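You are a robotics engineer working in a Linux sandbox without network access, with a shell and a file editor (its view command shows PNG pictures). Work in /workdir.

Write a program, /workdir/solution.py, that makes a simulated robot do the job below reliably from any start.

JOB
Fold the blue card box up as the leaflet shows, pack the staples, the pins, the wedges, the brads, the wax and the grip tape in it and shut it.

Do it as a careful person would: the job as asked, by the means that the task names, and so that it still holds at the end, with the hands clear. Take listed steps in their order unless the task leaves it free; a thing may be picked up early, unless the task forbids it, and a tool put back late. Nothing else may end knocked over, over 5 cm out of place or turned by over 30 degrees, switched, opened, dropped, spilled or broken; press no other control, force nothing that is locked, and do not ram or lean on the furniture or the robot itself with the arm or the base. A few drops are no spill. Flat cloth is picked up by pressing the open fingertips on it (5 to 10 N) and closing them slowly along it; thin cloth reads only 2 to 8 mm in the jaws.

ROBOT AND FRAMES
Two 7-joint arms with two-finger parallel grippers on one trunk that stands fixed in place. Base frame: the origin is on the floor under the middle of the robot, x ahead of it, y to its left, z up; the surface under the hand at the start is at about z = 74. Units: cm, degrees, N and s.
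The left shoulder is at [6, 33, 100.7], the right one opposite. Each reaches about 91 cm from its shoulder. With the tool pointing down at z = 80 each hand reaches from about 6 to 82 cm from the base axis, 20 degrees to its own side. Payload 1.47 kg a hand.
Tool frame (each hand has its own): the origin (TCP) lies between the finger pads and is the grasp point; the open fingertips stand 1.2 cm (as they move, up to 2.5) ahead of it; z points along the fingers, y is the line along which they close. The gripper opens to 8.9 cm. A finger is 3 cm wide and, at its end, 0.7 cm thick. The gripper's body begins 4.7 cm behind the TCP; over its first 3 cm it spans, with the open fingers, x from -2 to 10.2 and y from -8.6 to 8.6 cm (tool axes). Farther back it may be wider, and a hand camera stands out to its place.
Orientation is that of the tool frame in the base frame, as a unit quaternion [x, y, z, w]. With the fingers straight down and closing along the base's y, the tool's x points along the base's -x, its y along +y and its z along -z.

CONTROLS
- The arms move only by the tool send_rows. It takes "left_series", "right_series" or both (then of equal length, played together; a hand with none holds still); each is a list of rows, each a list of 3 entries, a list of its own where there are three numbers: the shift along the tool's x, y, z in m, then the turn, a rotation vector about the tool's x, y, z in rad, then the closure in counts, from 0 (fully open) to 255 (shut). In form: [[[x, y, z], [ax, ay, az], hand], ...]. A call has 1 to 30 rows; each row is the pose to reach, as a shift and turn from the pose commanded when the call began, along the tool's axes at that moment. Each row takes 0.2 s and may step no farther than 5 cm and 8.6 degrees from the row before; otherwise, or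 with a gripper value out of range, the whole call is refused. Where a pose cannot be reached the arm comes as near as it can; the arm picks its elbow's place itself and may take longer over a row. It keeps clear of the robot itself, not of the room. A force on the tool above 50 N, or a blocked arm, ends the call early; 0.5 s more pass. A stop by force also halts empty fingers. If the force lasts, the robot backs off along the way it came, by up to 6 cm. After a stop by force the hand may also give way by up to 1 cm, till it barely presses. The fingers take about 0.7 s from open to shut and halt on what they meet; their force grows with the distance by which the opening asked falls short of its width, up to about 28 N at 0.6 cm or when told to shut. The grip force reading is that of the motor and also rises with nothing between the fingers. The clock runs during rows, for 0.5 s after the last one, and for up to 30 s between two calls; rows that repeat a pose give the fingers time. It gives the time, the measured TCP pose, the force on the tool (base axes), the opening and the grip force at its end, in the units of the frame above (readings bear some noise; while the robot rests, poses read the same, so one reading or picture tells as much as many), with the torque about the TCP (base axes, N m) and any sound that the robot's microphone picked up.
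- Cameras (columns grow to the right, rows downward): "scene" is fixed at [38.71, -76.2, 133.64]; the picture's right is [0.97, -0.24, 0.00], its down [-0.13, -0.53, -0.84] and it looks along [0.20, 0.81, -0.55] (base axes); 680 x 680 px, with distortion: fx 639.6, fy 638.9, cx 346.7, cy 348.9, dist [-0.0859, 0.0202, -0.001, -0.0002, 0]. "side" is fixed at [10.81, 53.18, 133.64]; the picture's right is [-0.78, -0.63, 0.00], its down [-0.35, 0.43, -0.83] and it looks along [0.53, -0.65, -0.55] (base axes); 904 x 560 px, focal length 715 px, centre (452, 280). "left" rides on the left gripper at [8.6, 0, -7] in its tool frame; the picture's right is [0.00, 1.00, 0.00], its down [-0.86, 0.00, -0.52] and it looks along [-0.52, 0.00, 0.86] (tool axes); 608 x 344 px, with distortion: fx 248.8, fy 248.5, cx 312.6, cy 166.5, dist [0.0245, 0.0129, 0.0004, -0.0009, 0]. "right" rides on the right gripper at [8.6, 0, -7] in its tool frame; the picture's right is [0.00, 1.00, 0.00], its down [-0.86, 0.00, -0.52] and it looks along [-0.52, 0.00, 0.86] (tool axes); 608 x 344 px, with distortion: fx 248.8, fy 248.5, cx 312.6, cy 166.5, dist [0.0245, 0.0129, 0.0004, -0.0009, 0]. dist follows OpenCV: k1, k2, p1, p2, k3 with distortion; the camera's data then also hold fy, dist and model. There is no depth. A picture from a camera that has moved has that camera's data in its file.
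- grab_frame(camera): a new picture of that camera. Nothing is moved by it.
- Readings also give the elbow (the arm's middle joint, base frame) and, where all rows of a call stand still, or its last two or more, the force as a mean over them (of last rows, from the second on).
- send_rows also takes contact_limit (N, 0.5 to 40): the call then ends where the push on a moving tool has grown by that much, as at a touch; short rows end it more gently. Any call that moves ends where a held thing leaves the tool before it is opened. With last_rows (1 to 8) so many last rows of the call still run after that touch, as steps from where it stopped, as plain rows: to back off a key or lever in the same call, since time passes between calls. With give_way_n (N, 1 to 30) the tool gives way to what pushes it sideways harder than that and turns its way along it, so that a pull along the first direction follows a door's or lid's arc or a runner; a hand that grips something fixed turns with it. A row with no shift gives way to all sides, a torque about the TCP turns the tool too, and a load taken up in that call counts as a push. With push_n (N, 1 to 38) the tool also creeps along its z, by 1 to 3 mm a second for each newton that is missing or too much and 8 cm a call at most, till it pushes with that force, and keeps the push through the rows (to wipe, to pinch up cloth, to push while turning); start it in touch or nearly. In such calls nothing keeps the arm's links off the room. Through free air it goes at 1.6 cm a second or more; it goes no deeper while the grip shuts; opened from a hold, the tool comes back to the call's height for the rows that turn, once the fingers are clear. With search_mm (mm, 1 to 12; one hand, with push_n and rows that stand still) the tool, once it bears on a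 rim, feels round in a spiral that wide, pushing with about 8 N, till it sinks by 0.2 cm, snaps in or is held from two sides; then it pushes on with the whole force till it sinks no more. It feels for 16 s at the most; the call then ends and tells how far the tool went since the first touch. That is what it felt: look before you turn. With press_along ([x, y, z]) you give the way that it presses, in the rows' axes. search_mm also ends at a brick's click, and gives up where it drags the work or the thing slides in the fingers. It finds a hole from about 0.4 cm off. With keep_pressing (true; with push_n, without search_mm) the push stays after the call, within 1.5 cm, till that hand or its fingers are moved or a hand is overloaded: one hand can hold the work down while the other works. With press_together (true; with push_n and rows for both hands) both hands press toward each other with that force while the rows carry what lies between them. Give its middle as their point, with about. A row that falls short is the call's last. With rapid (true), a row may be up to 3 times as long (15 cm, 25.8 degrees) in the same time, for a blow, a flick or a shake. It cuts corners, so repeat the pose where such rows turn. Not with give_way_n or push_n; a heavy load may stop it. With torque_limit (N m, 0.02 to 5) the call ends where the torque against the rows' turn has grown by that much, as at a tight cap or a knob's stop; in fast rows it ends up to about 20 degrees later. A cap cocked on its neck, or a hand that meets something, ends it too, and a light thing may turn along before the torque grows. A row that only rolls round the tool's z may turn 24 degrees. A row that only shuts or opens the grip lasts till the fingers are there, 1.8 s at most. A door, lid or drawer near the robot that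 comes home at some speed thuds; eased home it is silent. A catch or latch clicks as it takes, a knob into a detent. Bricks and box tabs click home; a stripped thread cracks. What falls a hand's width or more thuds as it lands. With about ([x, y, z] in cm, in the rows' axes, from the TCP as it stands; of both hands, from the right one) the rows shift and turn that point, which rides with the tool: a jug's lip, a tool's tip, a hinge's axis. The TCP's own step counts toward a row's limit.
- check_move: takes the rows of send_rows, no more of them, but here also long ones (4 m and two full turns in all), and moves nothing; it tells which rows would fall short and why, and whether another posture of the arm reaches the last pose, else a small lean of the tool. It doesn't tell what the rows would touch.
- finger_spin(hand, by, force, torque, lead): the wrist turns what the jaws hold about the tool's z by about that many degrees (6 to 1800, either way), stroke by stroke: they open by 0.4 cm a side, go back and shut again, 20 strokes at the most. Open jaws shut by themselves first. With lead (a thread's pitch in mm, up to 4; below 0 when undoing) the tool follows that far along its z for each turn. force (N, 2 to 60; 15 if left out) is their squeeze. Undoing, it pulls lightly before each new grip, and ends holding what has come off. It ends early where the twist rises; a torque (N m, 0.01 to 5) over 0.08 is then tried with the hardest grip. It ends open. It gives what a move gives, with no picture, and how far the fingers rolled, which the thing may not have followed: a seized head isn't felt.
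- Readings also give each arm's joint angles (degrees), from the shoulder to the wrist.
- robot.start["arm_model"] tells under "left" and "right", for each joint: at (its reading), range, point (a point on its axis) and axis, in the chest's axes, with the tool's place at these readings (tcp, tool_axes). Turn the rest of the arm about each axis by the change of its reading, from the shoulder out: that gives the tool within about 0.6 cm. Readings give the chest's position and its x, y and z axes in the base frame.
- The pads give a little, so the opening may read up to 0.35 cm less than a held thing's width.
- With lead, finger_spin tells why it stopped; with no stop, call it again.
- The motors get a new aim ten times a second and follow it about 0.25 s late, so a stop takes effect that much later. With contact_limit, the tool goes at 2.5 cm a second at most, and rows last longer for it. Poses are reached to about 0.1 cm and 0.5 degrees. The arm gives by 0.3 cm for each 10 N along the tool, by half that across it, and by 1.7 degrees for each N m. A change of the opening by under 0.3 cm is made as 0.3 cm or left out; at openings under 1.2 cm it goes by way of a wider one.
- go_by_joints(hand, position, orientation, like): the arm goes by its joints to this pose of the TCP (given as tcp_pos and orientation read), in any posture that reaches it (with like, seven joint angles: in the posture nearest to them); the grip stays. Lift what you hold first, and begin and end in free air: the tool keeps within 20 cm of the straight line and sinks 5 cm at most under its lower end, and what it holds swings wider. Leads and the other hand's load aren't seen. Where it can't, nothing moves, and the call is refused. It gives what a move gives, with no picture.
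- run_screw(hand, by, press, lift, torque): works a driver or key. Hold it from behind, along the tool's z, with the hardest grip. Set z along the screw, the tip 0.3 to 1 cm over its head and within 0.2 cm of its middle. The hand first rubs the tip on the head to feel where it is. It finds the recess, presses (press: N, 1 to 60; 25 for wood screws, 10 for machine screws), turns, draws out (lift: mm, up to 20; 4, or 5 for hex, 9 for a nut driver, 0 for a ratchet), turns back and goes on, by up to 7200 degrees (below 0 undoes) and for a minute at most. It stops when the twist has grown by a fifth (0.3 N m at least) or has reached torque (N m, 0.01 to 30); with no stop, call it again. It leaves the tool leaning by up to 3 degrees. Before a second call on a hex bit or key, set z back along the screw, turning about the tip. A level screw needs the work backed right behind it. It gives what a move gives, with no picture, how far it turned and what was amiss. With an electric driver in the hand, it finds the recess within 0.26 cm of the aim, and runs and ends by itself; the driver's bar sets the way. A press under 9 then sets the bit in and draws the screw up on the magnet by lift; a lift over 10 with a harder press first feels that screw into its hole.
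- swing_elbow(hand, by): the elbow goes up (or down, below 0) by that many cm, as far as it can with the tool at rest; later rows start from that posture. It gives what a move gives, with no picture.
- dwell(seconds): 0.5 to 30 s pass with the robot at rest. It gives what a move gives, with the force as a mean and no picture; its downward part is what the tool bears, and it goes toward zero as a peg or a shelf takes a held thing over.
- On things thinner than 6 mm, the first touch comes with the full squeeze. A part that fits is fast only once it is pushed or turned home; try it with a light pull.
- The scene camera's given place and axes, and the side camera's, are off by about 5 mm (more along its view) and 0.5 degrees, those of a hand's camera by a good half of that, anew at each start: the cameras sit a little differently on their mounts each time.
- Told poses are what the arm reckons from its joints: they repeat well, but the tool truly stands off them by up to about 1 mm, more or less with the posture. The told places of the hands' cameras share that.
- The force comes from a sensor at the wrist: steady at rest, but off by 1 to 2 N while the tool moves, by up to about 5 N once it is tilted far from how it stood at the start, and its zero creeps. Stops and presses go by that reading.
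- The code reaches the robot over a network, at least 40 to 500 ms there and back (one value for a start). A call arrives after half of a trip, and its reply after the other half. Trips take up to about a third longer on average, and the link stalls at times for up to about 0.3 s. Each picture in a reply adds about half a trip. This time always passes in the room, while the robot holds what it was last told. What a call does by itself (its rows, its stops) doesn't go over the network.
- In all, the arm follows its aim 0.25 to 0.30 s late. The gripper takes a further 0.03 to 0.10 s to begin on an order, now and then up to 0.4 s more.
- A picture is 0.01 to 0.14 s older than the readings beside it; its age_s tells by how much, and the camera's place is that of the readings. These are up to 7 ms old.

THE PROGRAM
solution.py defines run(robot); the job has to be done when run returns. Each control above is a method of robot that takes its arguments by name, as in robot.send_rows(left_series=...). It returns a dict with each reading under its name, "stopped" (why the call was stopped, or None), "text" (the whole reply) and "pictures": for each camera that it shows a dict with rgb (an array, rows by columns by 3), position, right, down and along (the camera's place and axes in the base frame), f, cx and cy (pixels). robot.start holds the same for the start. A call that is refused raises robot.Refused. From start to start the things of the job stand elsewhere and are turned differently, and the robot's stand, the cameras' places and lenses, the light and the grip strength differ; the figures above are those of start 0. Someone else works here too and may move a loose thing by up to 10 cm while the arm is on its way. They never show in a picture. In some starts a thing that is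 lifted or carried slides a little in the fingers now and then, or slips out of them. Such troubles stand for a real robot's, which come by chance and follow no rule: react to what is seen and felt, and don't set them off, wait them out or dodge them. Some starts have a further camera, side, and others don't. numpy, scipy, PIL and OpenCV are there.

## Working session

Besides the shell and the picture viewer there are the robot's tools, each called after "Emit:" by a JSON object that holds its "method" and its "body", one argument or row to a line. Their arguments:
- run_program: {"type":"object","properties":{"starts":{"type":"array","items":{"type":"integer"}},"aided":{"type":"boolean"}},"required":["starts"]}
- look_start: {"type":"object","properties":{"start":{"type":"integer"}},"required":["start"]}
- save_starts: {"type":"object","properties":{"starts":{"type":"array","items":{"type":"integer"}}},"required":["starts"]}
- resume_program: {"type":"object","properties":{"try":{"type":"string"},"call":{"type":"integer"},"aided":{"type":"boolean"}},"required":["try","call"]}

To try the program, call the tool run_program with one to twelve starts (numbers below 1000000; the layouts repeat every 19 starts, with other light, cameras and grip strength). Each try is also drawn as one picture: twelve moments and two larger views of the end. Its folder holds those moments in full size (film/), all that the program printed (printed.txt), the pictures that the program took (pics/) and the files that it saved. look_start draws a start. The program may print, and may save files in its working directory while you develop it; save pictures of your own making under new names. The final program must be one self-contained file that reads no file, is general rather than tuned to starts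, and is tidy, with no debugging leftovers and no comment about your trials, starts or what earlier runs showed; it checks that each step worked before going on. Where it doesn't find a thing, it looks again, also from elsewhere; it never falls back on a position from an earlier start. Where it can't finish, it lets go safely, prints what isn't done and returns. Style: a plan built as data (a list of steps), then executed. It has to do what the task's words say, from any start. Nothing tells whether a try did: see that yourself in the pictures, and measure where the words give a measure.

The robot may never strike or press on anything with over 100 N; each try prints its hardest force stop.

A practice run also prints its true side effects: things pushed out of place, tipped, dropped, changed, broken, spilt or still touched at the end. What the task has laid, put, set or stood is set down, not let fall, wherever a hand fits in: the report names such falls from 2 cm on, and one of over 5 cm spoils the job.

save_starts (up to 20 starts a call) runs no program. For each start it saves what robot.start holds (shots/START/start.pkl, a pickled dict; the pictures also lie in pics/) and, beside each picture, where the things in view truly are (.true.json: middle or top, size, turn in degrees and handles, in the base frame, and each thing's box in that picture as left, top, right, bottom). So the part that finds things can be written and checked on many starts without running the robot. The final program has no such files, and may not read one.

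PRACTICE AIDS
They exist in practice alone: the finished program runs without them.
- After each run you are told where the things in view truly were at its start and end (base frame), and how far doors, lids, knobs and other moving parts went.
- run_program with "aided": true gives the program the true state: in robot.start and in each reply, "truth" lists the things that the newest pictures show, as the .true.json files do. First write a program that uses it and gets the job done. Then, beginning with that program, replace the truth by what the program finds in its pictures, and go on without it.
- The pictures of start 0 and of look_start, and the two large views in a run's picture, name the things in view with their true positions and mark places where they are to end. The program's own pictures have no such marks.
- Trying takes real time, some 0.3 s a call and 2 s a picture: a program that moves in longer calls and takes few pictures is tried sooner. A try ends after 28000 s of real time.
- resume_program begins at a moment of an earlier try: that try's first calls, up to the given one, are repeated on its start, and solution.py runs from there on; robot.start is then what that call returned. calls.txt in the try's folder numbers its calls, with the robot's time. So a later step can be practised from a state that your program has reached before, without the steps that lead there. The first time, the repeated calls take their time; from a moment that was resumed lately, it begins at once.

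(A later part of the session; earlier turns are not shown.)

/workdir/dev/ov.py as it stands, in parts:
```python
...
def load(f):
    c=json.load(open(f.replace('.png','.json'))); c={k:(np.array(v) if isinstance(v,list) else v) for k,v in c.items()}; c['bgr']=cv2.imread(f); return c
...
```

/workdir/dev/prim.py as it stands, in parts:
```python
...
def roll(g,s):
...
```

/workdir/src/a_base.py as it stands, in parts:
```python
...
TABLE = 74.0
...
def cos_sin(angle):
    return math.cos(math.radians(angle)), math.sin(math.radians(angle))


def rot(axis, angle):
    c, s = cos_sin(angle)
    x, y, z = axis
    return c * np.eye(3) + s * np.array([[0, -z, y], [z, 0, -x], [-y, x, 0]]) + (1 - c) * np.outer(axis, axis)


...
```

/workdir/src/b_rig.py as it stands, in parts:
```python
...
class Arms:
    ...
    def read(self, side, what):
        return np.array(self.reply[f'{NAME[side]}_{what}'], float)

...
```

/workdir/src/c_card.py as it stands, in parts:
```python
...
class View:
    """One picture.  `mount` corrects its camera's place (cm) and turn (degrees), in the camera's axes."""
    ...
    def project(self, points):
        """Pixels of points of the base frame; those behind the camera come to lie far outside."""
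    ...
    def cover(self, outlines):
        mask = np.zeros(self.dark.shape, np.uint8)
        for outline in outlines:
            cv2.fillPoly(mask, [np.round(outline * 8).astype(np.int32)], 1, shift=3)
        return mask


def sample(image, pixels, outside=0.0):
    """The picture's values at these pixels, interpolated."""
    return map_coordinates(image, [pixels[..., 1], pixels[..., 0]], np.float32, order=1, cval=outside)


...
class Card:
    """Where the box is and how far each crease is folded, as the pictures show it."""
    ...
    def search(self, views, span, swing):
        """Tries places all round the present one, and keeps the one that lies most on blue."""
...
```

```bash
cd /workdir/runs; for r in 020* 021* 024* 025* 029* 032*; do echo "== $r"; cut -c1-170 $r/printed.txt | head -48; done
```

```text
== 020_start17
resumed 155.5 155.5
[1]  t=156 lfe=87 ls=78 rfe=87 rs=78 (array([0.2, 0.1]), 0, 0)
 l tip [-16.69  -0.13   0.05] cmd [-16.3   0.   -0.1] F [-6.8  1.3  5.3] w 5.19  
 l tip [-13.11  -0.08   4.83] cmd [-12.79  -0.     4.53] F [-8.2  3.3  9.6] w 5.24  
[2] lifted t=170 iw=17 lfe=87 rfe=86 rs=78 wt=51 (array([0.6, 0.2]), 0, 0)
[3] curled t=177 iw=4 ls=78 rs=78 wt=25 (array([0.6, 0.2]), 0, 0)
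 l tip [-12.33  -0.02   0.47] cmd [-12.3   0.    0.5] F [-0.6  0.4 -0.7] w 5.04  
[4] under t=180 fw=5 iw=7 lfe=87 rfe=86 rs=78 wt=32 (array([0.6, 0.2]), 0, 0)
 l tip [-11.08  -0.04   1.75] cmd [-10.77   0.     1.79] F [-5.5  1.  -0.7] w 5.17  
[5] 25 t=182 bw=3 fw=11 iw=6 lfe=87 rfe=86 rs=78 wt=35 (array([0.6, 0.2]), 0, 3)
 l tip [-9.42 -0.11  2.97] cmd [-9.09  0.    3.01] F [-4.8  0.1 -0.7] w 5.12  
[6] 55 t=185 bw=3 fw=38 iw=5 lfe=87 rfe=86 rs=77 wt=26 (array([0.6, 0.2]), 0, 3)
 l tip [-7.11 -0.08  3.8 ] cmd [-6.92 -0.    3.75] F [-4.1  0.4 -0.1] w 5.12  
[7] 90 t=187 bw=2 fw=74 iw=5 lfe=87 rfe=86 rs=77 wt=26 (array([0.6, 0.2]), 0, 2)
[8] rest t=193 bw=1 fw=33 iw=5 ls=77 rs=77 wt=25 (array([0.6, 0.2]), 0, 0)
 l tip [-8.17 -0.01  4.51] cmd [-8.   0.   4.4] F [-2.5  0.9  0.9] w 3.0  
[9] up t=198 fw=74 iw=5 lfe=87 rfe=86 rs=77 wt=27 (array([0.6, 0.2]), 0, 0)
 l tip [-5.28 -0.1   5.9 ] cmd [-5.1 -0.   5.9] F [-2.2  0.5 -0.3] w 3.08  
[10] over t=201 bw=2 fw=92 iw=5 lfe=96 rfe=96 rs=77 wt=27 (array([0.6, 0.2]), 0, 2)
 l tip [-4.23  0.06  5.64] cmd [-4.1 -0.   5.6] F [-2.9  0.7  0.9] w 3.56  
[11] k3 t=203 fw=93 iw=6 lfe=104 rfe=104 rs=77 wt=35 (array([0.6, 0.2]), 0, 0)
 l tip [-3.41 -0.09  2.32] cmd [-3.7  0.   1.8] F [1.3 1.  8.4] w 4.05  
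[12] k5 t=206 fw=93 iw=17 lfe=110 rfe=110 rs=81 wt=59 (array([0.6, 0.2]), 0, 0)
 l tip [-6.72 -0.12  2.12] cmd [-7.1 -0.   1.5] F [ 1.6  0.3 11.4] w 3.4  
 l tip [-6.31 -0.12  2.13] cmd [-6.6  0.   1.4] F [ 0.4  3.3 14.6] w 3.4  
[13] pinched t=209 fw=79 iw=18 lfe=96 rfe=96 rs=85 wt=77 (array([0.6, 0.2]), 0, 0)
[14] opened t=211 fw=84 iw=14 lfe=100 rfe=100 rs=85 wt=77 (array([0.6, 0.2]), 0, 0)
[16] done t=214 fw=52 iw=7 ls=78 rs=78 wt=42 (array([0.6, 0.2]), 0, 0)
== 021_start17
resumed 155.5 155.5
[1]  t=156 lfe=87 ls=78 rfe=87 rs=78 (array([0.2, 0.1]), 0, 0)
 l tip [-16.69  -0.15   0.05] cmd [-16.3   0.   -0.1] F [-6.4 -0.4  4.5] w 5.17  
 l tip [-13.22  -0.09   4.86] cmd [-12.99   0.     4.69] F [-5.9  1.7  5.4] w 5.17  
[2] lifted t=170 iw=17 lfe=87 rfe=87 rs=78 wt=51 (array([0.5, 0.2]), 0, 0)
[3] curled t=176 iw=3 ls=78 rs=78 wt=25 (array([0.5, 0.2]), 0, 0)
   holder moved [0.72 0.21 0.  ]
 l tip [-6.99 -0.08  3.69] cmd [-6.74 -0.    3.75] F [-4.9  0.7 -0.1] w 5.12  
[4] 90 t=185 bw=2 fw=86 iw=3 lfe=89 rfe=89 rs=77 wt=20 (array([-0. ,  0.2]), 0, 2)
[5] rest t=190 bw=1 fw=42 iw=3 ls=77 rs=77 wt=20 (array([-0. ,  0.2]), 0, 0)
   holder moved [0.76 0.22 0.  ]
 l tip [-5.98  0.01  7.97] cmd [-5.9  0.   8. ] F [-1.1 -0.5  0.4] w 4.0  
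[6] up t=196 bw=1 fw=84 iw=6 lfe=88 rfe=88 rs=77 wt=33 (array([-0. ,  0.2]), 0, 0)
 l tip [-4.02  0.03  6.95] cmd [-4.  -0.   6.9] F [-1.3  1.5  3.1] w 4.35  
[7] e30 t=199 bw=1 fw=93 iw=10 lfe=103 rfe=103 rs=78 wt=45 (array([-0. ,  0.2]), 0, 0)
 l tip [-3.01  0.02  5.8 ] cmd [-3.2 -0.   5.3] F [-0.7  3.  10.9] w 4.48  
[8] e0 t=201 bw=1 fw=93 iw=35 lfe=106 rfe=106 rs=80 wt=45 (array([-0. ,  0.2]), 0, 0)
 l tip [-2.93 -0.01  4.54] cmd [-3.3 -0.   3.4] F [-4.8  8.  27.5] w 4.61  
[9] e-30 t=203 bw=1 fw=92 iw=80 lfe=101 rfe=101 rs=81 wt=19 (array([-0. ,  0.2]), 0, 0)
   !! 205.5 [] stopped in row 6 (left hand): the held thing left the tool; the commanded pose is now the measured one
 l tip [-4.41 -0.09  2.08] cmd [-4.4  0.   1.9] F [-2.5  0.4  4.5] w 2.67  
[10] e-60 t=206 fw=90 iw=102 lfe=91 rfe=91 wt=47 (array([-0. ,  0.2]), 0, 0)
 l tip [-5.4  -0.06  1.73] cmd [-5.5  0.   1.5] F [-1.   0.   4.8] w 1.64  
[11] e-80 t=209 fw=90 iw=115 lfe=90 rfe=90 rs=87 wt=52 (array([0.1, 0.1]), 0, 0)
 l tip [-6.46 -0.06  1.61] cmd [-6.6  0.   1.4] F [-0.4  1.3  5.7] w 0.92  
[12] pinched t=211 fw=91 iw=121 lfe=90 rfe=90 rs=88 wt=58 (array([0.2, 0.1]), 0, 0)
[13] opened t=212 fw=89 iw=108 lfe=90 rfe=90 rs=87 wt=47 (array([0.1, 0.1]), 0, 0)
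[15] done t=215 fw=52 iw=67 ls=78 rs=78 wt=30 (array([-0.1,  0.2]), 0, 0)
== 024_start17
resumed 201.9 201.9
   !! 204.1 [] stopped in row 4 (left hand): the held thing left the tool; the commanded pose is now the measured one
 l tip [-4.21 -0.11  3.06] cmd [-4.3  0.   2.9] F [-1.   0.1  5.2] w 2.8  
[1] e-45 t=205 fw=90 iw=37 lfe=92 rfe=91 wt=97 (array([0., 0.]), 0, 0)
 l tip [-2.85 -0.02  1.48] cmd [-2.9  0.   1.5] F [0.7 0.1 2.4] w 4.24  
[2] slid t=208 fw=89 iw=37 lfe=90 rfe=90 wt=97 (array([0., 0.]), 0, 0)
 l tip [-2.84  0.01  0.63] cmd [-2.9  0.   0.7] F [0.2 0.4 2.1] w 4.24  
[3] low t=209 fw=89 iw=37 lfe=90 rfe=90 wt=96 (array([0., 0.]), 0, 0)
 l tip [-4.4   0.01  0.55] cmd [-4.5 -0.   0.7] F [ 1.5 -0.2 -0.1] w 2.67  
[4] e-70 t=212 bw=1 fw=89 iw=62 lfe=90 rfe=90 rs=90 wt=97 (array([0., 0.]), 0, 1)
 l tip [-5.35 -0.03  0.66] cmd [-5.5  0.   0.7] F [ 2.6 -0.   0.4] w 2.04  
[5] e-80 t=215 bw=1 fw=89 iw=85 lfe=90 rfe=90 wt=81 (array([-0.1,  0. ]), 0, 1)
 l tip [-6.6   0.01  0.6 ] cmd [-6.6  0.   0.7] F [-0.5  0.3 -0. ] w 0.92  
[6] pinched t=217 fw=90 iw=108 lfe=90 rfe=90 wt=72 (array([0., 0.]), 0, 0)
 l tip [-6.49  0.04  0.67] cmd [-6.6  0.   0.7] F [-0.1  0.5 -0.1] w 1.32  
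[7] loose t=220 fw=90 iw=102 lfe=90 rfe=90 wt=77 (array([0., 0.]), 0, 0)
[8] opened t=221 fw=90 iw=102 lfe=90 rfe=90 wt=77 (array([0., 0.]), 0, 0)
[10] done t=223 fw=90 iw=101 ls=89 rs=89 wt=78 (array([0., 0.]), 0, 0)
== 025_start17
resumed 223.3 223.3
   !! 226.9 [('heard', 'click, click'), 'heard: click, click'] None
 l tip [-6.33  0.06  5.17] cmd [-6.5 -0.   5. ] F [-1.3  1.9  6.3] w 0.0  [('heard', 'click, click')]
[1] press t=227 fw=90 iw=98 lfe=90 rfe=90 wt=81 (array([0., 0.]), 0, 0)
 l tip [-6.25  0.05  5.12] cmd [-6.5 -0.   4.6] F [-3.1  4.5 15. ] w 0.0  
[2] press t=229 fw=91 iw=98 lfe=91 rfe=91 wt=82 (array([0., 0.]), 0, 0)
 l tip [-6.23  0.04  5.07] cmd [-6.5 -0.   4.2] F [-5.   6.7 21.4] w 0.0  
[3] press t=230 fw=91 iw=93 lfe=91 rfe=91 wt=86 (array([0., 0.]), 0, 0)
 l tip [-6.24  0.05  5.04] cmd [-6.5 -0.   3.8] F [-7.3  9.2 31.3] w 0.0  
[4] press t=232 fw=91 iw=89 lfe=91 rfe=91 wt=90 (array([0., 0.]), 0, 0)
[5] pressed t=234 fw=89 iw=88 lfe=90 rfe=90 wt=91 (array([0., 0.]), 0, 0)
 l tip [-6.52  3.59  1.39] cmd [-6.6  3.5  1.5] F [-0.2  0.2  0. ] w 0.97  
[6] pinched t=242 fw=90 iw=89 lfe=90 ls=89 rfe=90 rs=89 wt=91 (array([ 0.1, -0. ]), 0, 0)
 r tip [ 3.   -4.85  2.44] cmd [ 2.2 -4.9  1.1] F [ 2.4 -2.9 -0.1] w 3.84  
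[7] ear pushed t=251 fw=90 iw=90 lfe=90 ls=89 rbe=140 rfe=90 rs=90 wt=91 (array([0. , 0.1]), 0, 0)
 r tip [ 2.92 -6.31  2.39] cmd [ 2.2  -6.51  1.1 ] F [ 1.  -2.   0.8] w 2.39  
[8] ear pinched t=253 fw=90 iw=89 lfe=90 ls=89 rbe=157 rfe=90 rs=90 wt=91 (array([0.1, 0.1]), 0, 0)
[9] ear t=260 fw=90 iw=89 lfe=90 ls=89 rbe=88 rfe=90 rs=90 wt=91 (array([ 0.1, -0. ]), 0, 0)
 r tip [-5.92 -3.24  2.61] cmd [-6.6 -3.5  1.5] F [-0.1  0.1  0.2] w 0.97  
 l tip [2.21 4.92 1.03] cmd [2.2 4.9 1.1] F [-0.6 -0.7 -0.1] w 4.0  
[10] ear pushed t=284 fw=90 iw=90 lbe=139 lfe=90 ls=89 rfe=90 rs=90 wt=90 (array([ 0.8, -0. ]), 0, 1)
 l tip [2.25 6.53 0.96] cmd [2.2  6.51 1.1 ] F [-0.3 -0.3  0.1] w 2.39  
[11] ear pinched t=286 fw=90 iw=90 lbe=159 lfe=90 ls=89 rfe=90 rs=90 wt=90 (array([ 0.8, -0. ]), 0, 1)
[13] ear t=293 fw=90 iw=90 lbe=91 lfe=90 ls=89 rfe=90 rs=90 wt=90 (array([ 0.8, -0. ]), 0, 1)
== 029_start17
resumed 292.7 292.7
[1]  t=293  (array([ 0.8, -0. ]), 0, 1)
 r tip [-6.6  -3.51  1.53] cmd [-6.6 -3.5  1.5] F [-0.1 -0.   0.5] w 0.97  
[2] under t=306  (array([-0.4,  0. ]), 0, 18)
 l tip [15.2  10.26  7.94] cmd [15.08 10.15  8.03] F [ 1.2  1.  -1.3] w 7.08  
 r tip [-6.6  -3.43  1.57] cmd [-6.6 -3.5  1.5] F [-0.6 -0.7  3.7] w 0.97  
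[3] 50 t=310 llw=5 (array([0. , 0.1]), 0, 2)
 l tip [ 6.98 10.22 11.37] cmd [ 6.88 10.15 11.45] F [ 1.2  0.7 -0.5] w 2.88  
[4] 90 t=314 llw=4 (array([-0.1,  0.1]), 0, 1)
 l tip [ 7.12  4.85 16.3 ] cmd [ 7.   4.8 16.4] F [0.7 1.  0.1] w 2.88  
 l tip [ 7.    4.89 16.32] cmd [ 6.9  4.8 16.4] F [0.6 0.1 0. ] w 0.28  
[5] clamp t=320 llw=1 l=4 (array([0. , 0.1]), 0, 1)
 r tip [  5.05 -10.67  12.45] cmd [  4.81 -10.3   12.45] F [ 5.  -4.4 -0.7] w 0.0  
[6] w45 t=330 bw=80 llw=1 l=7 lf=2 rlw=26 (array([-1.7,  0.6]), -3, 1)
 r tip [ 3.89 -8.06 12.43] cmd [ 3.73 -7.7  12.45] F [ 3.1 -5.2  0.5] w 0.0  
[7] w90 t=332 bw=79 llw=1 l=8 lf=2 rlw=88 (array([-1.4,  0.6]), -2, 1)
 r tip [ 4.4  -5.99 12.38] cmd [ 4.39 -5.71 12.45] F [-0.1 -5.   0.9] w 0.0  
[8] w135 t=335 bw=80 llw=1 l=9 lf=1 rlw=132 (array([-0.8,  0.6]), 0, 1)
[9] first t=338 bw=81 llw=1 l=8 rlw=68 (array([-0.8,  0.1]), 0, 1)
 r tip [ 4.37 -4.4  12.42] cmd [ 4.4  -4.3  12.45] F [ 0.5 -2.3  0.4] w 2.8  
[10] w135 t=343 bw=81 llw=1 l=8 rlw=140 (array([-0.7,  0.2]), 0, 1)
 r tip [ 5.56 -4.21 12.49] cmd [ 5.56 -4.3  12.45] F [0.2 1.4 1. ] w 1.53  
[11] pinched t=345 bw=80 llw=1 l=8 rlw=162 (array([-0.8,  0. ]), 0, 1)
[12] opened t=351 bw=81 llw=1 l=8 rlw=91 (array([-0.7,  0.1]), 0, 1)
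 r tip [ 6.89 -4.8  16.38] cmd [ 6.9 -4.8 16.4] F [1.2 0.1 0.8] w 0.32  
 l tip [ 5.25 10.74 12.38] cmd [ 4.81 10.3  12.45] F [ 3.9  4.3 -0.9] w 0.0  
[13] w45 t=366 bw=80 llw=23 l=7 lf=3 rlw=91 (array([-1.7, -0.5]), 2, 1)
 l tip [ 4.01  8.08 12.39] cmd [ 3.73  7.7  12.45] F [ 1.1  4.7 -0.1] w 0.0  
[14] w90 t=369 bw=79 llw=86 l=9 lf=2 rlw=91 (array([-1.2, -0.6]), 1, 1)
 l tip [ 4.51  6.03 12.36] cmd [ 4.39  5.71 12.45] F [-0.6  5.2  0.2] w 0.0  
[15] w135 t=371 bw=80 llw=131 l=9 lf=1 rlw=91 (array([-0.7, -0.6]), 0, 1)
[16] first t=375 bw=80 llw=68 l=8 rlw=91 (array([-0.8,  0. ]), 0, 1)
 l tip [ 4.36  4.37 12.31] cmd [ 4.4   4.3  12.45] F [-1.6  1.8 -0.5] w 2.76  
[17] w135 t=380 bw=80 llw=141 l=8 rlw=91 (array([-0.7, -0.1]), 0, 1)
 l tip [ 5.54  4.23 12.35] cmd [ 5.56  4.3  12.45] F [-0.9 -2.1  0. ] w 1.55  
[18] pinched t=382 bw=81 llw=161 l=8 rlw=91 (array([-0.8,  0.2]), 0, 1)
[19] opened t=388 bw=81 llw=91 l=8 rlw=91 (array([-0.8,  0. ]), 0, 1)
 l tip [-6.52  3.57  1.37] cmd [-6.6  3.5  1.5] F [-1.8  1.2 -0. ] w 0.97  
 r tip [ 6.91 -3.53 19.23] cmd [ 6.9 -3.5 19.2] F [0.9 0.1 0.8] w 0.32  
[20] tuck held t=401 lf=-1 rlw=91 (array([0., 0.]), 0, 1)
 r tip [16.37 -3.53 14.66] cmd [16.32 -3.5  14.57] F [1.8 0.  2.2] w 0.28  
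[21] tuck folded t=405 l=5 lf=103 rlw=91 (array([0., 0.]), 0, 0)
 r tip [17.15 -3.51 15.37] cmd [17.14 -3.5  15.37] F [ 1.  -0.2  1. ] w 0.28  
[22] tuck free t=412 lf=54 (array([0., 0.]), 0, 0)
[23] rest t=412 lf=54 (array([0., 0.]), 0, 0)
[24] free t=416 lf=54 rlw=91 (array([0., 0.]), 0, 0)
 l tip [-8.55  6.07  3.43] cmd [-8.6  6.   3.5] F [-0.1  0.3 -0.3] w 0.0  
[25] around t=425 llw=91 lf=60 (array([0., 0.]), 0, 0)
== 032_start17
resumed 538.6 538.6
[1]  t=539 llw=91 rlw=91 (array([0., 0.]), 0, 0)
 l tip [-7.1   0.03  3.89] cmd [-7.1 -0.   4. ] F [-0.9  0.   0.2] w 5.0  
[2] behind t=546 lf=54 rlw=91 (array([0., 0.]), 0, 0)
 r tip [ 7.05 -3.98 16.53] cmd [ 7.05 -4.   16.5 ] F [ 1.2 -0.7  1. ] w 0.0  
 l tip [-7.05  0.06  3.88] cmd [-7.1 -0.   4. ] F [-0.6  0.4 -0.1] w 5.0  
[3] up t=552 l=6 lf=54 rlw=91 (array([0., 0.]), 0, 0)
 r tip [ 0.96 -0.   13.53] cmd [ 0.98  0.   13.5 ] F [ 1.1 -0.7  1.2] w 0.0  
 l tip [-7.05  0.07  3.88] cmd [-7.1 -0.   4. ] F [-0.4  0.2 -0.3] w 5.0  
[4] 35 t=556 l=35 lf=54 rlw=91 (array([0. , 0.1]), 0, 0)
 r tip [ 3.13 -0.01  8.34] cmd [3.15 0.   8.26] F [ 1.4 -0.2  3.2] w 0.0  
 l tip [-7.04  0.07  3.88] cmd [-7.1 -0.   4. ] F [-0.3  0.3 -0.1] w 5.0  
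[5] 48 t=559 bw=90 l=49 lf=53 wt=87 (array([0.1, 0.1]), 0, 0)
 r tip [4.57 0.03 6.22] cmd [ 4.61 -0.    5.98] F [-0.2 -0.2  5.8] w 0.0  
 l tip [-7.05  0.06  3.88] cmd [-7.1 -0.   4. ] F [-0.2  0.3  0. ] w 5.0  
[6] 60 t=562 bw=90 l=64 lf=53 wt=87 (array([0. , 0.1]), 0, 0)
 r tip [4.58 0.03 6.17] cmd [ 4.61 -0.    5.98] F [0.3 0.1 4.6] w 0.0  
[7] fence t=565 bw=90 l=65 lf=53 wt=87 (array([0. , 0.1]), 0, 0)
 r tip [4.69 0.05 6.25] cmd [ 4.61 -0.    5.98] F [ 1.8 -0.3  5.5] w 0.0  
 l tip [-7.48  0.01  7.17] cmd [-7.5 -0.   7.3] F [-1.8  0.8 -0.1] w 5.0  
[8] push t=568 bw=90 l=63 lf=66 wt=87 (array([0. , 0.1]), 0, 0)
 r tip [4.72 0.04 6.27] cmd [ 4.61 -0.    5.98] F [1.8 0.  5.8] w 0.0  
 l tip [-6.44  0.02  6.37] cmd [-6.5  0.   6.5] F [-2.   0.3 -0.1] w 5.0  
[9] push t=570 bw=90 l=62 lf=85 wt=87 (array([0. , 0.1]), 0, 0)
 r tip [4.7  0.04 6.21] cmd [ 4.61 -0.    5.98] F [2.1 0.2 4.9] w 0.0  
 l tip [-5.47  0.    5.47] cmd [-5.5  0.   5.6] F [-2.3  1.2  0.1] w 5.0  
[10] push t=572 bw=90 l=64 lf=101 wt=87 (array([0. , 0.1]), 0, 0)
 r tip [4.4  0.   6.19] cmd [ 3.91 -0.    5.56] F [6.3 0.1 8.4] w 0.0  
 l tip [-5.52 -0.04  5.45] cmd [-5.5  0.   5.6] F [-2.5  0.2 -1. ] w 5.0  
[11] down68 t=574 bw=91 l=63 lf=105 wt=87 (array([-0.2,  0. ]), 0, 0)
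 r tip [4.11 0.01 6.19] cmd [ 3.36 -0.    5.29] F [ 7.3 -1.1 12. ] w 0.0  
 l tip [-5.52 -0.02  5.4 ] cmd [-5.5  0.   5.6] F [-2.9  0.3 -2. ] w 5.0  
[12] down74 t=576 bw=91 l=63 lf=109 wt=87 (array([-0.5,  0. ]), 0, 0)
 r tip [3.5  0.03 6.06] cmd [ 2.85 -0.    5.15] F [ 7.  -0.4 11.7] w 0.0  
 l tip [-5.52 -0.03  5.45] cmd [-5.5  0.   5.6] F [-3.2  0.2 -0.8] w 5.0  
[13] down78 t=578 bw=91 l=66 lf=119 wt=87 (array([-1.,  0.]), 0, 0)
   !! 581.5 [('left hand out of reach, approached as far as the arm can', 'row 14 (row 14: the arm would meet the other arm; short by 0.8 cm and 0.0 degrees)')] None
 r tip [2.96 0.02 5.35] cmd [ 2.85 -0.    5.15] F [ 1.8 -0.2  4.9] w 0.0  [('left hand out of reach, approached as far as the arm can', 'row 14 (row 14: the arm would mee
[14] over t=582 bw=90 l=83 lf=95 wt=87 (array([-1.3,  0. ]), 0, 0)
   !! 582.6 [('left hand out of reach, approached as far as the arm can', 'row 1 (row 1: the arm would meet the other arm; short by 0.4 cm and 0.0 degrees)')] None
 r tip [2.94 0.01 5.14] cmd [2.89 0.   4.98] F [ 1.2 -0.2  4.6] w 0.0  [('left hand out of reach, approached as far as the arm can', 'row 1 (row 1: the arm would meet the
 l tip [-6.21  0.08  9.94] cmd [-6.21  0.08  9.94] F [-0.3  0.2 -0.2] w 0.0  [('left hand out of reach, approached as far as the arm can', 'row 1 (row 1: the arm would me
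[15] press t=583 bw=90 l=88 lf=92 wt=87 (array([-1.3,  0. ]), 0, 0)
   !! 584.0 [('left hand out of reach, approached as far as the arm can', 'row 2 (row 2: the arm would meet the other arm; short by 0.6 cm and 0.0 degrees)')] None
 r tip [2.97 0.03 5.08] cmd [ 2.9  -0.    4.85] F [ 0.5 -0.6  6.7] w 0.0  [('left hand out of reach, approached as far as the arm can', 'row 2 (row 2: the arm would meet 
 l tip [-6.21  0.08  9.94] cmd [-6.21  0.08  9.94] F [-0.1  0.2 -0.2] w 0.0  [('left hand out of reach, approached as far as the arm can', 'row 2 (row 2: the arm would me
[16] press t=584 bw=90 l=90 lf=90 wt=87 (array([-1.3,  0. ]), 0, 0)
[17] h off t=586 bw=87 l=90 lf=89 wt=87 (array([-1.3,  0. ]), 0, 0)
```

```bash
cd /workdir/src; cat > d_things.py <<'E'


# ---------------------------------------------------------------------------- the six things

HEIGHT = 1.8
CARTON = np.array([(2.3, 1.6), (-2.3, 1.6), (-2.3, -1.6), (2.3, -1.6)])
DISC = np.array([cos_sin(angle) for angle in range(0, 360, 18)])

# `outline` is that of the coloured top; `width` is what the fingers grip; `slot` is its place in the box.
Thing = namedtuple('Thing', 'colour outline width slot')
THINGS = {
    'staples': Thing('red', CARTON, 3.2, (3.0, 5.1)),
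    'pins': Thing('white', CARTON, 3.2, (3.0, -5.1)),
    'wedges': Thing('yellow', CARTON, 3.2, (-2.4, 5.1)),
    'brads': Thing('green', CARTON, 3.2, (-2.4, -5.1)),
    'wax': Thing('orange', DISC * 1.75, 4.0, (3.0, 0.0)),
    'grip tape': Thing('black', DISC * 2.0, 4.0, (-2.4, 0.0)),
}
Sighting = namedtuple('Sighting', 'miss at yaw')


def blobs(mask):
    mask = cv2.morphologyEx(mask.astype(np.uint8), cv2.MORPH_CLOSE, np.ones((3, 3), np.uint8))
    contours, _ = cv2.findContours(mask, cv2.RETR_EXTERNAL, cv2.CHAIN_APPROX_SIMPLE)
    return [hull for hull in map(cv2.convexHull, contours) if cv2.contourArea(hull) > 60]


def coloured_blobs(view):
    """The convex patches of each colour, which is judged against the table's wood."""
    red, green, blue = np.moveaxis(np.log(cv2.GaussianBlur(view.rgb, (0, 0), 0.7) + 10), 2, 0)
    wood = (np.abs(red - green - 0.22) < 0.16) & (np.abs(green - blue - 0.33) < 0.2) & ~view.dark
    if wood.sum() < 500:
        return {}
    reddish, bluish, bright = (value - np.median(value[wood]) for value in (red - green, blue - green, green))
    found = {'red': blobs((reddish > 0.3) & (bluish > -0.12)),
             'green': blobs((reddish < -0.42) & (bluish < 0.3)),
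             'yellow': blobs((bluish < -0.27) & (reddish < -0.25 * bluish)),
             'orange': blobs((0.7 * reddish - 0.7 * bluish > 0.2) & (reddish > -0.03) & (bluish < -0.08) & (bright > -0.7)),
             'black': blobs((bright < -0.6) & (bluish > 0.1) & (np.abs(reddish + 0.2) < 0.22))}
    labelled = view.cover([hull[:, 0] for colour in ('red', 'green', 'yellow', 'orange') for hull in found[colour]])
    found['white'] = blobs((bluish - reddish > 0.24) & (np.abs(reddish + 0.15) < 0.2) & (bright > -0.12) & (labelled == 0))
    return found


def on_level(view, pixel, height):
    """The point at this height over the table that a pixel shows."""
    picture = view.picture
    matrix = np.array([[picture['f'], 0, picture['cx']], [0, picture['f'], picture['cy']], [0, 0, 1]])
    ray = view.axes @ [*cv2.undistortPoints(np.array([[pixel]], float), matrix, picture.get('dist'))[0, 0], 1]
    return view.eye + ray * (TABLE + height - view.eye[2]) / min(ray[2], -0.05)


def fit_thing(view, hull, thing, level):
    """Fits a thing standing at `level` to a patch: its top lies within the patch, and that within its body."""
    hull = hull.astype(np.float32)
    area, start = cv2.contourArea(hull), on_level(view, hull[:, 0].mean(0), level + HEIGHT)

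    def miss(values):
        flat = thing.outline @ rot(Z, 20 * values[2])[:2, :2].T + values[:2]
        top, foot = (view.project(np.pad(flat, ((0, 0), (0, 1)), constant_values=TABLE + level + h)).astype(np.float32)
                     for h in (HEIGHT, 0))
        body = top if thing.colour == 'orange' else cv2.convexHull(np.vstack([top, foot]))
        need = top if thing.colour in ('orange', 'white') else body
        wanted = max(cv2.contourArea(need), 1)
        return (wanted - cv2.intersectConvexConvex(need, hull)[0] + area - cv2.intersectConvexConvex(body, hull)[0]) / wanted

    first = min(([*start[:2], yaw / 20] for yaw in range(0, 180, 20)), key=miss)
    if miss(first) > 1:
        return Sighting(1.0, start, 0.0)
    best = minimize(miss, first, method='Nelder-Mead',
                    options={'initial_simplex': first + 0.5 * np.eye(4, 3, -1), 'xatol': 0.02, 'fatol': 0.002})
    return Sighting(best.fun, np.array([*best.x[:2], TABLE + level]), 20 * best.x[2])


def sightings(view, names, level=0.0):
    """For each of the named things, the patches of a picture that may be it."""
    patches, limit = coloured_blobs(view), np.array(view.dark.shape[::-1]) - 2
    fits = {name: [fit_thing(view, hull, THINGS[name], level) for hull in patches.get(THINGS[name].colour, [])
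                   if np.all((hull > 1) & (hull < limit))] for name in names}
    return {name: [fit for fit in found if fit.miss < 0.9] for name, found in fits.items()}
E
cat > /workdir/dev/t2.py <<'E'
__name__='x'
exec(open('/workdir/dev/t1.py').read()); exec(open('/workdir/src/d_things.py').read())
import json
def truth(k):
    T={}
    for f in glob.glob(f'/workdir/shots/{k}/pics/*.true.json'):
        J=json.load(open(f)); J=J if isinstance(J,list) else J['things']
        for t in J: T[t['name']]=t
    return T
good={n:[] for n in THINGS}; bad={n:[] for n in THINGS}; t0=time.time(); cnt=0
for k in range(19):
    T=truth(k); S=pickle.load(open(f'/workdir/shots/{k}/start.pkl','rb')); Ps=[S['pictures']]
    if glob.glob(f'/workdir/runs/033_start{k}'): Ps=pickle.load(open(f'/workdir/runs/033_start{k}/pics.pkl','rb'))[0]
    for i,P in enumerate(Ps):
      for c in('left','right'):
        v=View(P[c],c); S=sightings(v,THINGS); cnt+=1
        for n in THINGS:
            if n not in T: continue
            p=np.array(T[n]['centre']); uv=v.project(p); d=np.linalg.norm(p-v.eye); hit=False
            for s in S[n]:
                e=np.linalg.norm(s.at[:2]-p[:2])
                if e<2.5: good[n].append((s.miss,e,abs((s.yaw-T[n]['yaw']+90)%180-90),d,k,i,c)); hit=True
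                else: bad[n].append((round(s.miss,2),k,i,c[0],*s.at[:2].round().astype(int).tolist()))
            if not hit and 30<uv[0]<578 and 30<uv[1]<314 and v.dark[int(uv[1])-25:int(uv[1])+25,int(uv[0])-25:int(uv[0])+25].mean()<(.1 if n!='grip tape' else .3): print('missed',n,k,i,c,round(d),end='; ')
print((time.time()-t0)/cnt)
for n in THINGS:
    g=np.array([x[:4] for x in good[n]]); print(n,len(g),'miss',np.percentile(g[:,0],[50,75,90]).round(2),'err',np.percentile(g[g[:,0]<.3,1],[50,90,100]).round(2),'yaw',np.percentile(g[g[:,0]<.3,2],[50,90,100]).round(0))
    print('   poor',[(round(x[0],2),round(x[3]),*x[4:6],x[6][0]) for x in sorted(good[n])[::-1][:7]]); print('   false',sorted(bad[n])[:7])
E
cd ../dev; python3 t2.py | sed 's/np.float64//g'
```

```text
missed brads 0 0 right 54; missed brads 0 1 right 48; missed brads 4 0 right 40; missed brads 5 0 right 49; missed brads 8 1 left 57; missed staples 8 1 right 54; missed brads 8 1 right 43; missed brads 10 1 right 42; missed staples 10 2 left 29; missed brads 11 1 left 53; missed wedges 11 2 left 35; missed brads 13 0 right 51; missed wax 13 0 right 47; missed brads 13 1 right 48; missed wax 13 1 right 48; missed wax 13 3 right 35; missed brads 14 0 right 37; missed staples 14 2 left 27; missed wax 14 2 left 61; missed staples 16 0 right 55; missed brads 18 0 right 41; 0.15624175515285757
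staples 58 miss [0.06 0.35 0.62] err [0.33 0.6  0.68] yaw [ 1.  2. 38.]
   poor [((0.83), 43, 8, 1, 'l'), ((0.79), 38, 13, 3, 'l'), ((0.73), 43, 8, 1, 'l'), ((0.73), 41, 9, 0, 'l'), ((0.7), 50, 8, 2, 'r'), ((0.69), 46, 10, 1, 'l'), ((0.59), 37, 4, 0, 'l')]
   false [((0.28), 8, 2, 'l', 58, -69), ((0.59), 8, 1, 'r', 53, 18), ((0.77), 5, 0, 'r', 59, -81), ((0.83), 3, 1, 'l', 34, 7), ((0.86), 0, 0, 'r', 65, -81), ((0.9), 9, 0, 'l', 45, 22)]
pins 49 miss [0.02 0.03 0.04] err [0.33 0.76 1.59] yaw [ 0.  1. 89.]
   poor [((0.85), 48, 18, 1, 'r'), ((0.2), 52, 14, 2, 'l'), ((0.05), 44, 10, 1, 'r'), ((0.04), 41, 5, 0, 'r'), ((0.04), 35, 14, 3, 'r'), ((0.04), 59, 9, 0, 'r'), ((0.04), 45, 0, 1, 'r')]
   false [((0.04), 8, 1, 'r', 45, -25), ((0.04), 10, 1, 'r', 53, -20), ((0.07), 8, 1, 'l', 45, -25), ((0.07), 11, 1, 'l', 37, -17), ((0.09), 8, 2, 'r', 24, 27), ((0.1), 12, 0, 'l', 54, -41), ((0.12), 18, 1, 'l', 38, -13)]
wedges 56 miss [0.07 0.23 0.42] err [0.36 0.59 0.91] yaw [ 1.  3. 66.]
   poor [((0.81), 42, 10, 0, 'l'), ((0.7), 42, 15, 0, 'l'), ((0.68), 42, 10, 0, 'l'), ((0.66), 50, 1, 0, 'l'), ((0.5), 52, 3, 2, 'r'), ((0.42), 57, 12, 0, 'l'), ((0.42), 65, 12, 0, 'r')]
   false [((0.66), 7, 0, 'r', 44, -51), ((0.68), 5, 0, 'r', 44, -50), ((0.69), 3, 0, 'r', 43, -53), ((0.69), 4, 0, 'r', 38, -38), ((0.69), 6, 0, 'r', 39, -38), ((0.69), 15, 0, 'r', 38, -48), ((0.69), 16, 0, 'r', 44, -49)]
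brads 43 miss [0.57 0.74 0.84] err [0.39 0.47 0.49] yaw [ 3.  9. 11.]
   poor [((0.89), 32, 18, 3, 'r'), ((0.87), 40, 11, 0, 'r'), ((0.86), 32, 0, 3, 'r'), ((0.85), 40, 3, 0, 'r'), ((0.84), 46, 6, 0, 'r'), ((0.83), 41, 16, 0, 'r'), ((0.82), 50, 18, 1, 'l')]
   false [((0.85), 0, 1, 'r', 65, -27), ((0.86), 8, 1, 'l', 46, -21), ((0.89), 11, 1, 'l', 38, -13)]
wax 54 miss [0.25 0.31 0.48] err [0.39 0.69 1.54] yaw [47. 81. 84.]
   poor [((0.87), 37, 0, 3, 'l'), ((0.77), 48, 18, 1, 'l'), ((0.72), 42, 8, 1, 'r'), ((0.7), 52, 3, 1, 'r'), ((0.68), 52, 8, 1, 'l'), ((0.48), 50, 8, 2, 'l'), ((0.46), 44, 0, 1, 'l')]
   false [((0.3), 12, 0, 'r', 47, -74), ((0.3), 14, 0, 'r', 52, -63), ((0.31), 7, 0, 'r', 42, -70), ((0.31), 8, 3, 'r', 43, -39), ((0.32), 0, 0, 'r', 47, -68), ((0.33), 3, 1, 'r', 43, -54), ((0.33), 4, 0, 'r', 38, -58)]
grip tape 46 miss [0.14 0.19 0.26] err [0.34 0.64 1.13] yaw [47. 83. 90.]
   poor [((0.35), 60, 13, 0, 'r'), ((0.33), 54, 0, 2, 'r'), ((0.31), 67, 0, 0, 'r'), ((0.29), 46, 13, 0, 'l'), ((0.27), 53, 3, 2, 'r'), ((0.24), 47, 6, 0, 'l'), ((0.22), 42, 1, 0, 'l')]
   false [((0.21), 10, 0, 'r', 50, -44), ((0.23), 15, 0, 'r', 45, -60), ((0.24), 8, 0, 'r', 50, -50), ((0.26), 6, 0, 'r', 45, -50), ((0.26), 14, 1, 'l', 41, 29), ((0.28), 0, 0, 'r', 55, -59), ((0.28), 3, 0, 'l', 87, 3)]
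```

```bash
cd /workdir/dev; cat > /tmp/t.py <<'E'
exec(open('/workdir/dev/t2.py').read().split('good=')[0])
def maps(view):
    red, green, blue = np.moveaxis(np.log(cv2.GaussianBlur(view.rgb, (0, 0), 0.7) + 10), 2, 0)
    wood = (np.abs(red - green - 0.22) < 0.16) & (np.abs(green - blue - 0.33) < 0.2) & ~view.dark
    return [value - np.median(value[wood]) for value in (red - green, blue - green, green)], np.median(view.rgb[wood],0)
rs=np.arange(0,2.9,.2)
for n in('wax','grip tape','staples','wedges','brads','pins'):
  print(n)
  for k in (0,3,8,10,11,13,14,18):
    T=truth(k); Ps=pickle.load(open(f'/workdir/runs/033_start{k}/pics.pkl','rb'))[0]; t=T[n]; p=np.array(t['centre']); p[2]=75.8
    V=[[View(P[c],c) for c in('left','right')] for P in Ps]; card=Card(); card.search(V[1],20,60); card.fit(V[1]); card.fit(sum(V,[]),calibrate=True)
    ok=[v for v in sum(V,[]) if 30<v.project(p)[0]<578 and 30<v.project(p)[1]<314 and sample(v.dark.astype(float),v.project(p+np.pad(DISC*3.5,((0,0),(0,1))))).mean()<.2]
    if not ok: continue
    v=min(ok,key=lambda v:np.linalg.norm(v.eye-p)); M,w=maps(v)
    if n in('wax','grip tape'): rings=[DISC*r for r in (0.4,.9,1.1,1.3,1.5,1.7,1.9,2.2)]
    else: rings=[np.vstack([np.linspace(a,b,8) for a,b in zip(C,np.roll(C,-1,0))])@rot(Z,t['yaw'])[:2,:2].T for C in [CARTON-np.sign(CARTON)*d for d in(.7,.5,.35,.2,.05,-.15)]]
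    print('  ',k,v.camera[0],round(np.linalg.norm(v.eye-p)),w.round(),' | '.join(' '.join('%d'%(100*np.median(sample(m,v.project(p+np.pad(r,((0,0),(0,1))))))) for m in M) for r in rings))
E
python3 /tmp/t.py
```

```text
wax
   0 r 48 [188. 159. 121.] 19 -13 0 | 34 -36 -20 | 36 -40 -22 | 33 -33 -22 | 27 -20 -22 | 14 -3 -24 | 4 2 -27 | 1 2 -31
   3 r 35 [188. 157. 120.] 4 0 23 | 19 -16 8 | 21 -18 6 | 19 -14 7 | 13 -4 13 | -1 11 21 | -2 11 20 | -1 5 -1
   8 r 26 [184. 156. 119.] 9 -9 20 | 28 -38 1 | 30 -42 0 | 30 -42 0 | 28 -31 0 | 9 1 5 | -1 5 1 | 0 1 -9
   10 r 30 [154. 134.  99.] 15 -4 22 | 28 -24 7 | 29 -26 6 | 28 -21 7 | 22 -12 10 | 3 10 17 | -2 12 15 | -1 2 -8
   11 r 33 [179. 148. 109.] 13 -6 16 | 21 -16 9 | 26 -20 5 | 26 -18 4 | 20 -7 9 | -1 12 5 | -1 6 11 | 0 3 -13
   13 r 34 [222. 178. 128.] -12 0 22 | 4 -17 6 | 6 -20 5 | 5 -17 5 | 0 -5 10 | -16 14 27 | -14 16 19 | -1 3 -7
   14 r 41 [160. 134.  99.] 11 -2 29 | 27 -25 10 | 27 -25 9 | 25 -20 11 | 18 -6 16 | 6 7 18 | 0 9 14 | -1 5 -2
   18 r 26 [161. 130.  97.] 11 -5 26 | 29 -37 6 | 30 -38 5 | 30 -38 4 | 29 -33 6 | 11 0 10 | -3 10 2 | 0 1 -4
grip tape
   0 l 44 [161. 143. 109.] 2 0 -110 | 2 0 -90 | 0 7 -66 | -4 14 -50 | -7 17 -68 | -7 18 -79 | -4 13 -69 | 0 5 -24
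   3 l 35 [176. 148. 112.] 0 5 -75 | 2 0 -78 | 0 3 -44 | -3 10 -31 | -6 16 -61 | -10 22 -73 | -7 16 -65 | 0 4 -33
   8 l 24 [149. 129. 104.] -1 5 -98 | 3 -1 -108 | 1 2 -52 | -3 8 -48 | -9 22 -66 | -13 26 -70 | -10 24 -71 | -2 6 -21
   10 l 34 [162. 127.  90.] 2 -1 -97 | 4 -4 -95 | 2 0 -64 | -2 9 -40 | -5 16 -63 | -7 20 -71 | -4 12 -58 | 0 1 -25
   11 l 32 [186. 158. 118.] 0 3 -77 | 2 0 -81 | 2 0 -64 | -3 10 -29 | -8 19 -77 | -13 26 -84 | -9 21 -75 | -1 5 -32
   13 l 31 [163. 136. 100.] 1 0 -103 | 4 -2 -94 | 1 0 -70 | -2 8 -67 | -6 17 -81 | -7 19 -86 | -3 12 -75 | 1 0 -43
   14 l 31 [160. 130.  95.] 1 1 -117 | 4 -2 -112 | 4 -1 -83 | -2 10 -48 | -7 18 -86 | -11 25 -96 | -5 14 -82 | 0 2 -49
   18 l 35 [184. 152. 113.] 2 0 -97 | 3 0 -93 | 1 0 -68 | -3 11 -80 | -7 19 -86 | -8 21 -89 | -11 22 -93 | -9 17 -45
staples
   0 l 34 [149. 131.  99.] -9 18 42 | 5 18 23 | 37 15 -32 | 44 12 -56 | 36 6 -51 | 8 1 -41
   3 r 45 [176. 147. 110.] -7 20 29 | -1 19 24 | 5 18 12 | 16 16 -6 | 25 12 -27 | 25 5 -30
   8 l 30 [152. 131. 103.] -11 19 45 | 1 19 31 | 29 18 -11 | 55 14 -49 | 38 8 -48 | 10 3 -37
   10 r 47 [154. 134.  99.] -11 21 49 | 0 20 38 | 23 18 2 | 43 13 -34 | 41 7 -40 | 13 2 -19
   11 l 24 [176. 150. 112.] -15 25 48 | -13 25 47 | 14 22 11 | 65 17 -50 | 65 12 -65 | 25 5 -53
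   13 l 39 [143. 122.  95.] -11 21 42 | -1 20 33 | 18 18 -1 | 43 14 -42 | 41 7 -54 | 20 1 -43
   14 l 25 [146. 117.  84.] -13 19 56 | -9 19 58 | 14 18 23 | 68 14 -55 | 49 8 -59 | 14 2 -30
   18 l 45 [178. 148. 111.] -13 21 32 | -6 21 32 | 13 18 1 | 37 10 -33 | 30 2 -41 | 10 -1 -28
wedges
   0 l 31 [149. 131.  99.] -12 17 50 | -8 4 47 | -2 -22 31 | 2 -42 20 | 2 -36 -13 | 2 -11 -25
   3 l 32 [157. 131.  98.] -11 17 41 | -8 6 39 | -2 -15 27 | 2 -42 14 | 4 -33 -3 | 2 -11 -25
   8 l 46 [161. 139. 112.] -12 15 44 | -9 4 41 | -4 -10 36 | 0 -27 24 | 1 -28 8 | 2 -15 -9
   10 l 31 [162. 127.  90.] -10 14 35 | -6 0 33 | 0 -24 21 | 3 -45 10 | 5 -44 -12 | 5 -29 -31
   11 l 35 [176. 150. 112.] -12 17 40 | -10 11 40 | -5 -4 32 | 1 -45 14 | 4 -54 0 | 4 -34 -15
   13 l 32 [148. 123.  90.] -14 18 48 | -8 4 44 | -2 -14 29 | 1 -23 9 | 1 -41 -2 | 2 -30 -2
   14 l 23 [146. 117.  84.] -15 22 68 | -13 11 67 | -3 -25 51 | 1 -55 43 | 2 -44 11 | 1 -10 -3
   18 l 31 [184. 152. 113.] -16 18 46 | -10 -8 38 | -1 -33 26 | 1 -35 10 | 1 -18 -5 | 1 -2 -7
brads
   0 r 31 [186. 157. 119.] -16 25 44 | -17 24 43 | -26 17 33 | -36 4 2 | -28 0 -5 | -7 0 -12
   3 r 38 [177. 147. 111.] -18 19 39 | -21 14 25 | -22 9 2 | -23 4 -9 | -23 1 -11 | -17 0 -14
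   8 r 33 [194. 164. 128.] -16 21 23 | -20 19 31 | -26 10 16 | -22 1 0 | -11 0 -1 | -2 0 -6
   10 r 36 [154. 134.  99.] -16 23 51 | -23 19 45 | -29 11 23 | -28 3 6 | -25 0 4 | -9 0 3
   11 r 31 [163. 135.  99.] -18 23 52 | -30 13 33 | -46 4 10 | -34 0 -5 | -37 3 -3 | -23 1 3
   13 r 31 [222. 178. 128.] -21 28 32 | -22 28 33 | -26 22 28 | -34 9 6 | -27 0 -3 | -8 0 -9
   14 r 33 [156. 130.  95.] -19 22 49 | -27 17 41 | -25 13 21 | -26 9 11 | -26 4 4 | -18 4 3
   18 r 24 [161. 130.  97.] -15 22 51 | -18 20 49 | -31 12 26 | -52 -1 0 | -45 -3 -15 | -7 0 -28
pins
   0 r 31 [186. 157. 119.] -16 26 44 | -16 26 45 | -16 26 45 | -15 25 43 | -12 20 26 | -4 8 -4
   3 r 31 [188. 157. 120.] -16 23 44 | -16 24 45 | -16 24 45 | -16 22 43 | -12 19 27 | -4 9 -9
   8 r 33 [184. 156. 119.] -15 23 44 | -15 24 46 | -15 24 46 | -15 23 46 | -11 18 25 | -1 3 1
   10 l 55 [191. 152. 112.] -21 25 48 | -21 25 47 | -18 22 44 | -12 18 34 | -6 12 20 | -2 5 11
   11 r 42 [172. 143. 109.] -17 25 52 | -17 25 53 | -16 24 46 | -12 20 29 | -7 12 8 | -3 6 -1
   13 r 35 [222. 178. 128.] -21 30 33 | -21 30 34 | -21 30 33 | -21 28 33 | -17 22 21 | -4 6 -4
   14 r 34 [164. 138. 101.] -16 25 55 | -16 25 57 | -15 24 56 | -14 22 47 | -10 17 22 | -2 7 10
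   18 l 48 [185. 153. 115.] -17 23 45 | -17 23 43 | -16 22 41 | -14 19 33 | -11 17 14 | -8 12 5
```

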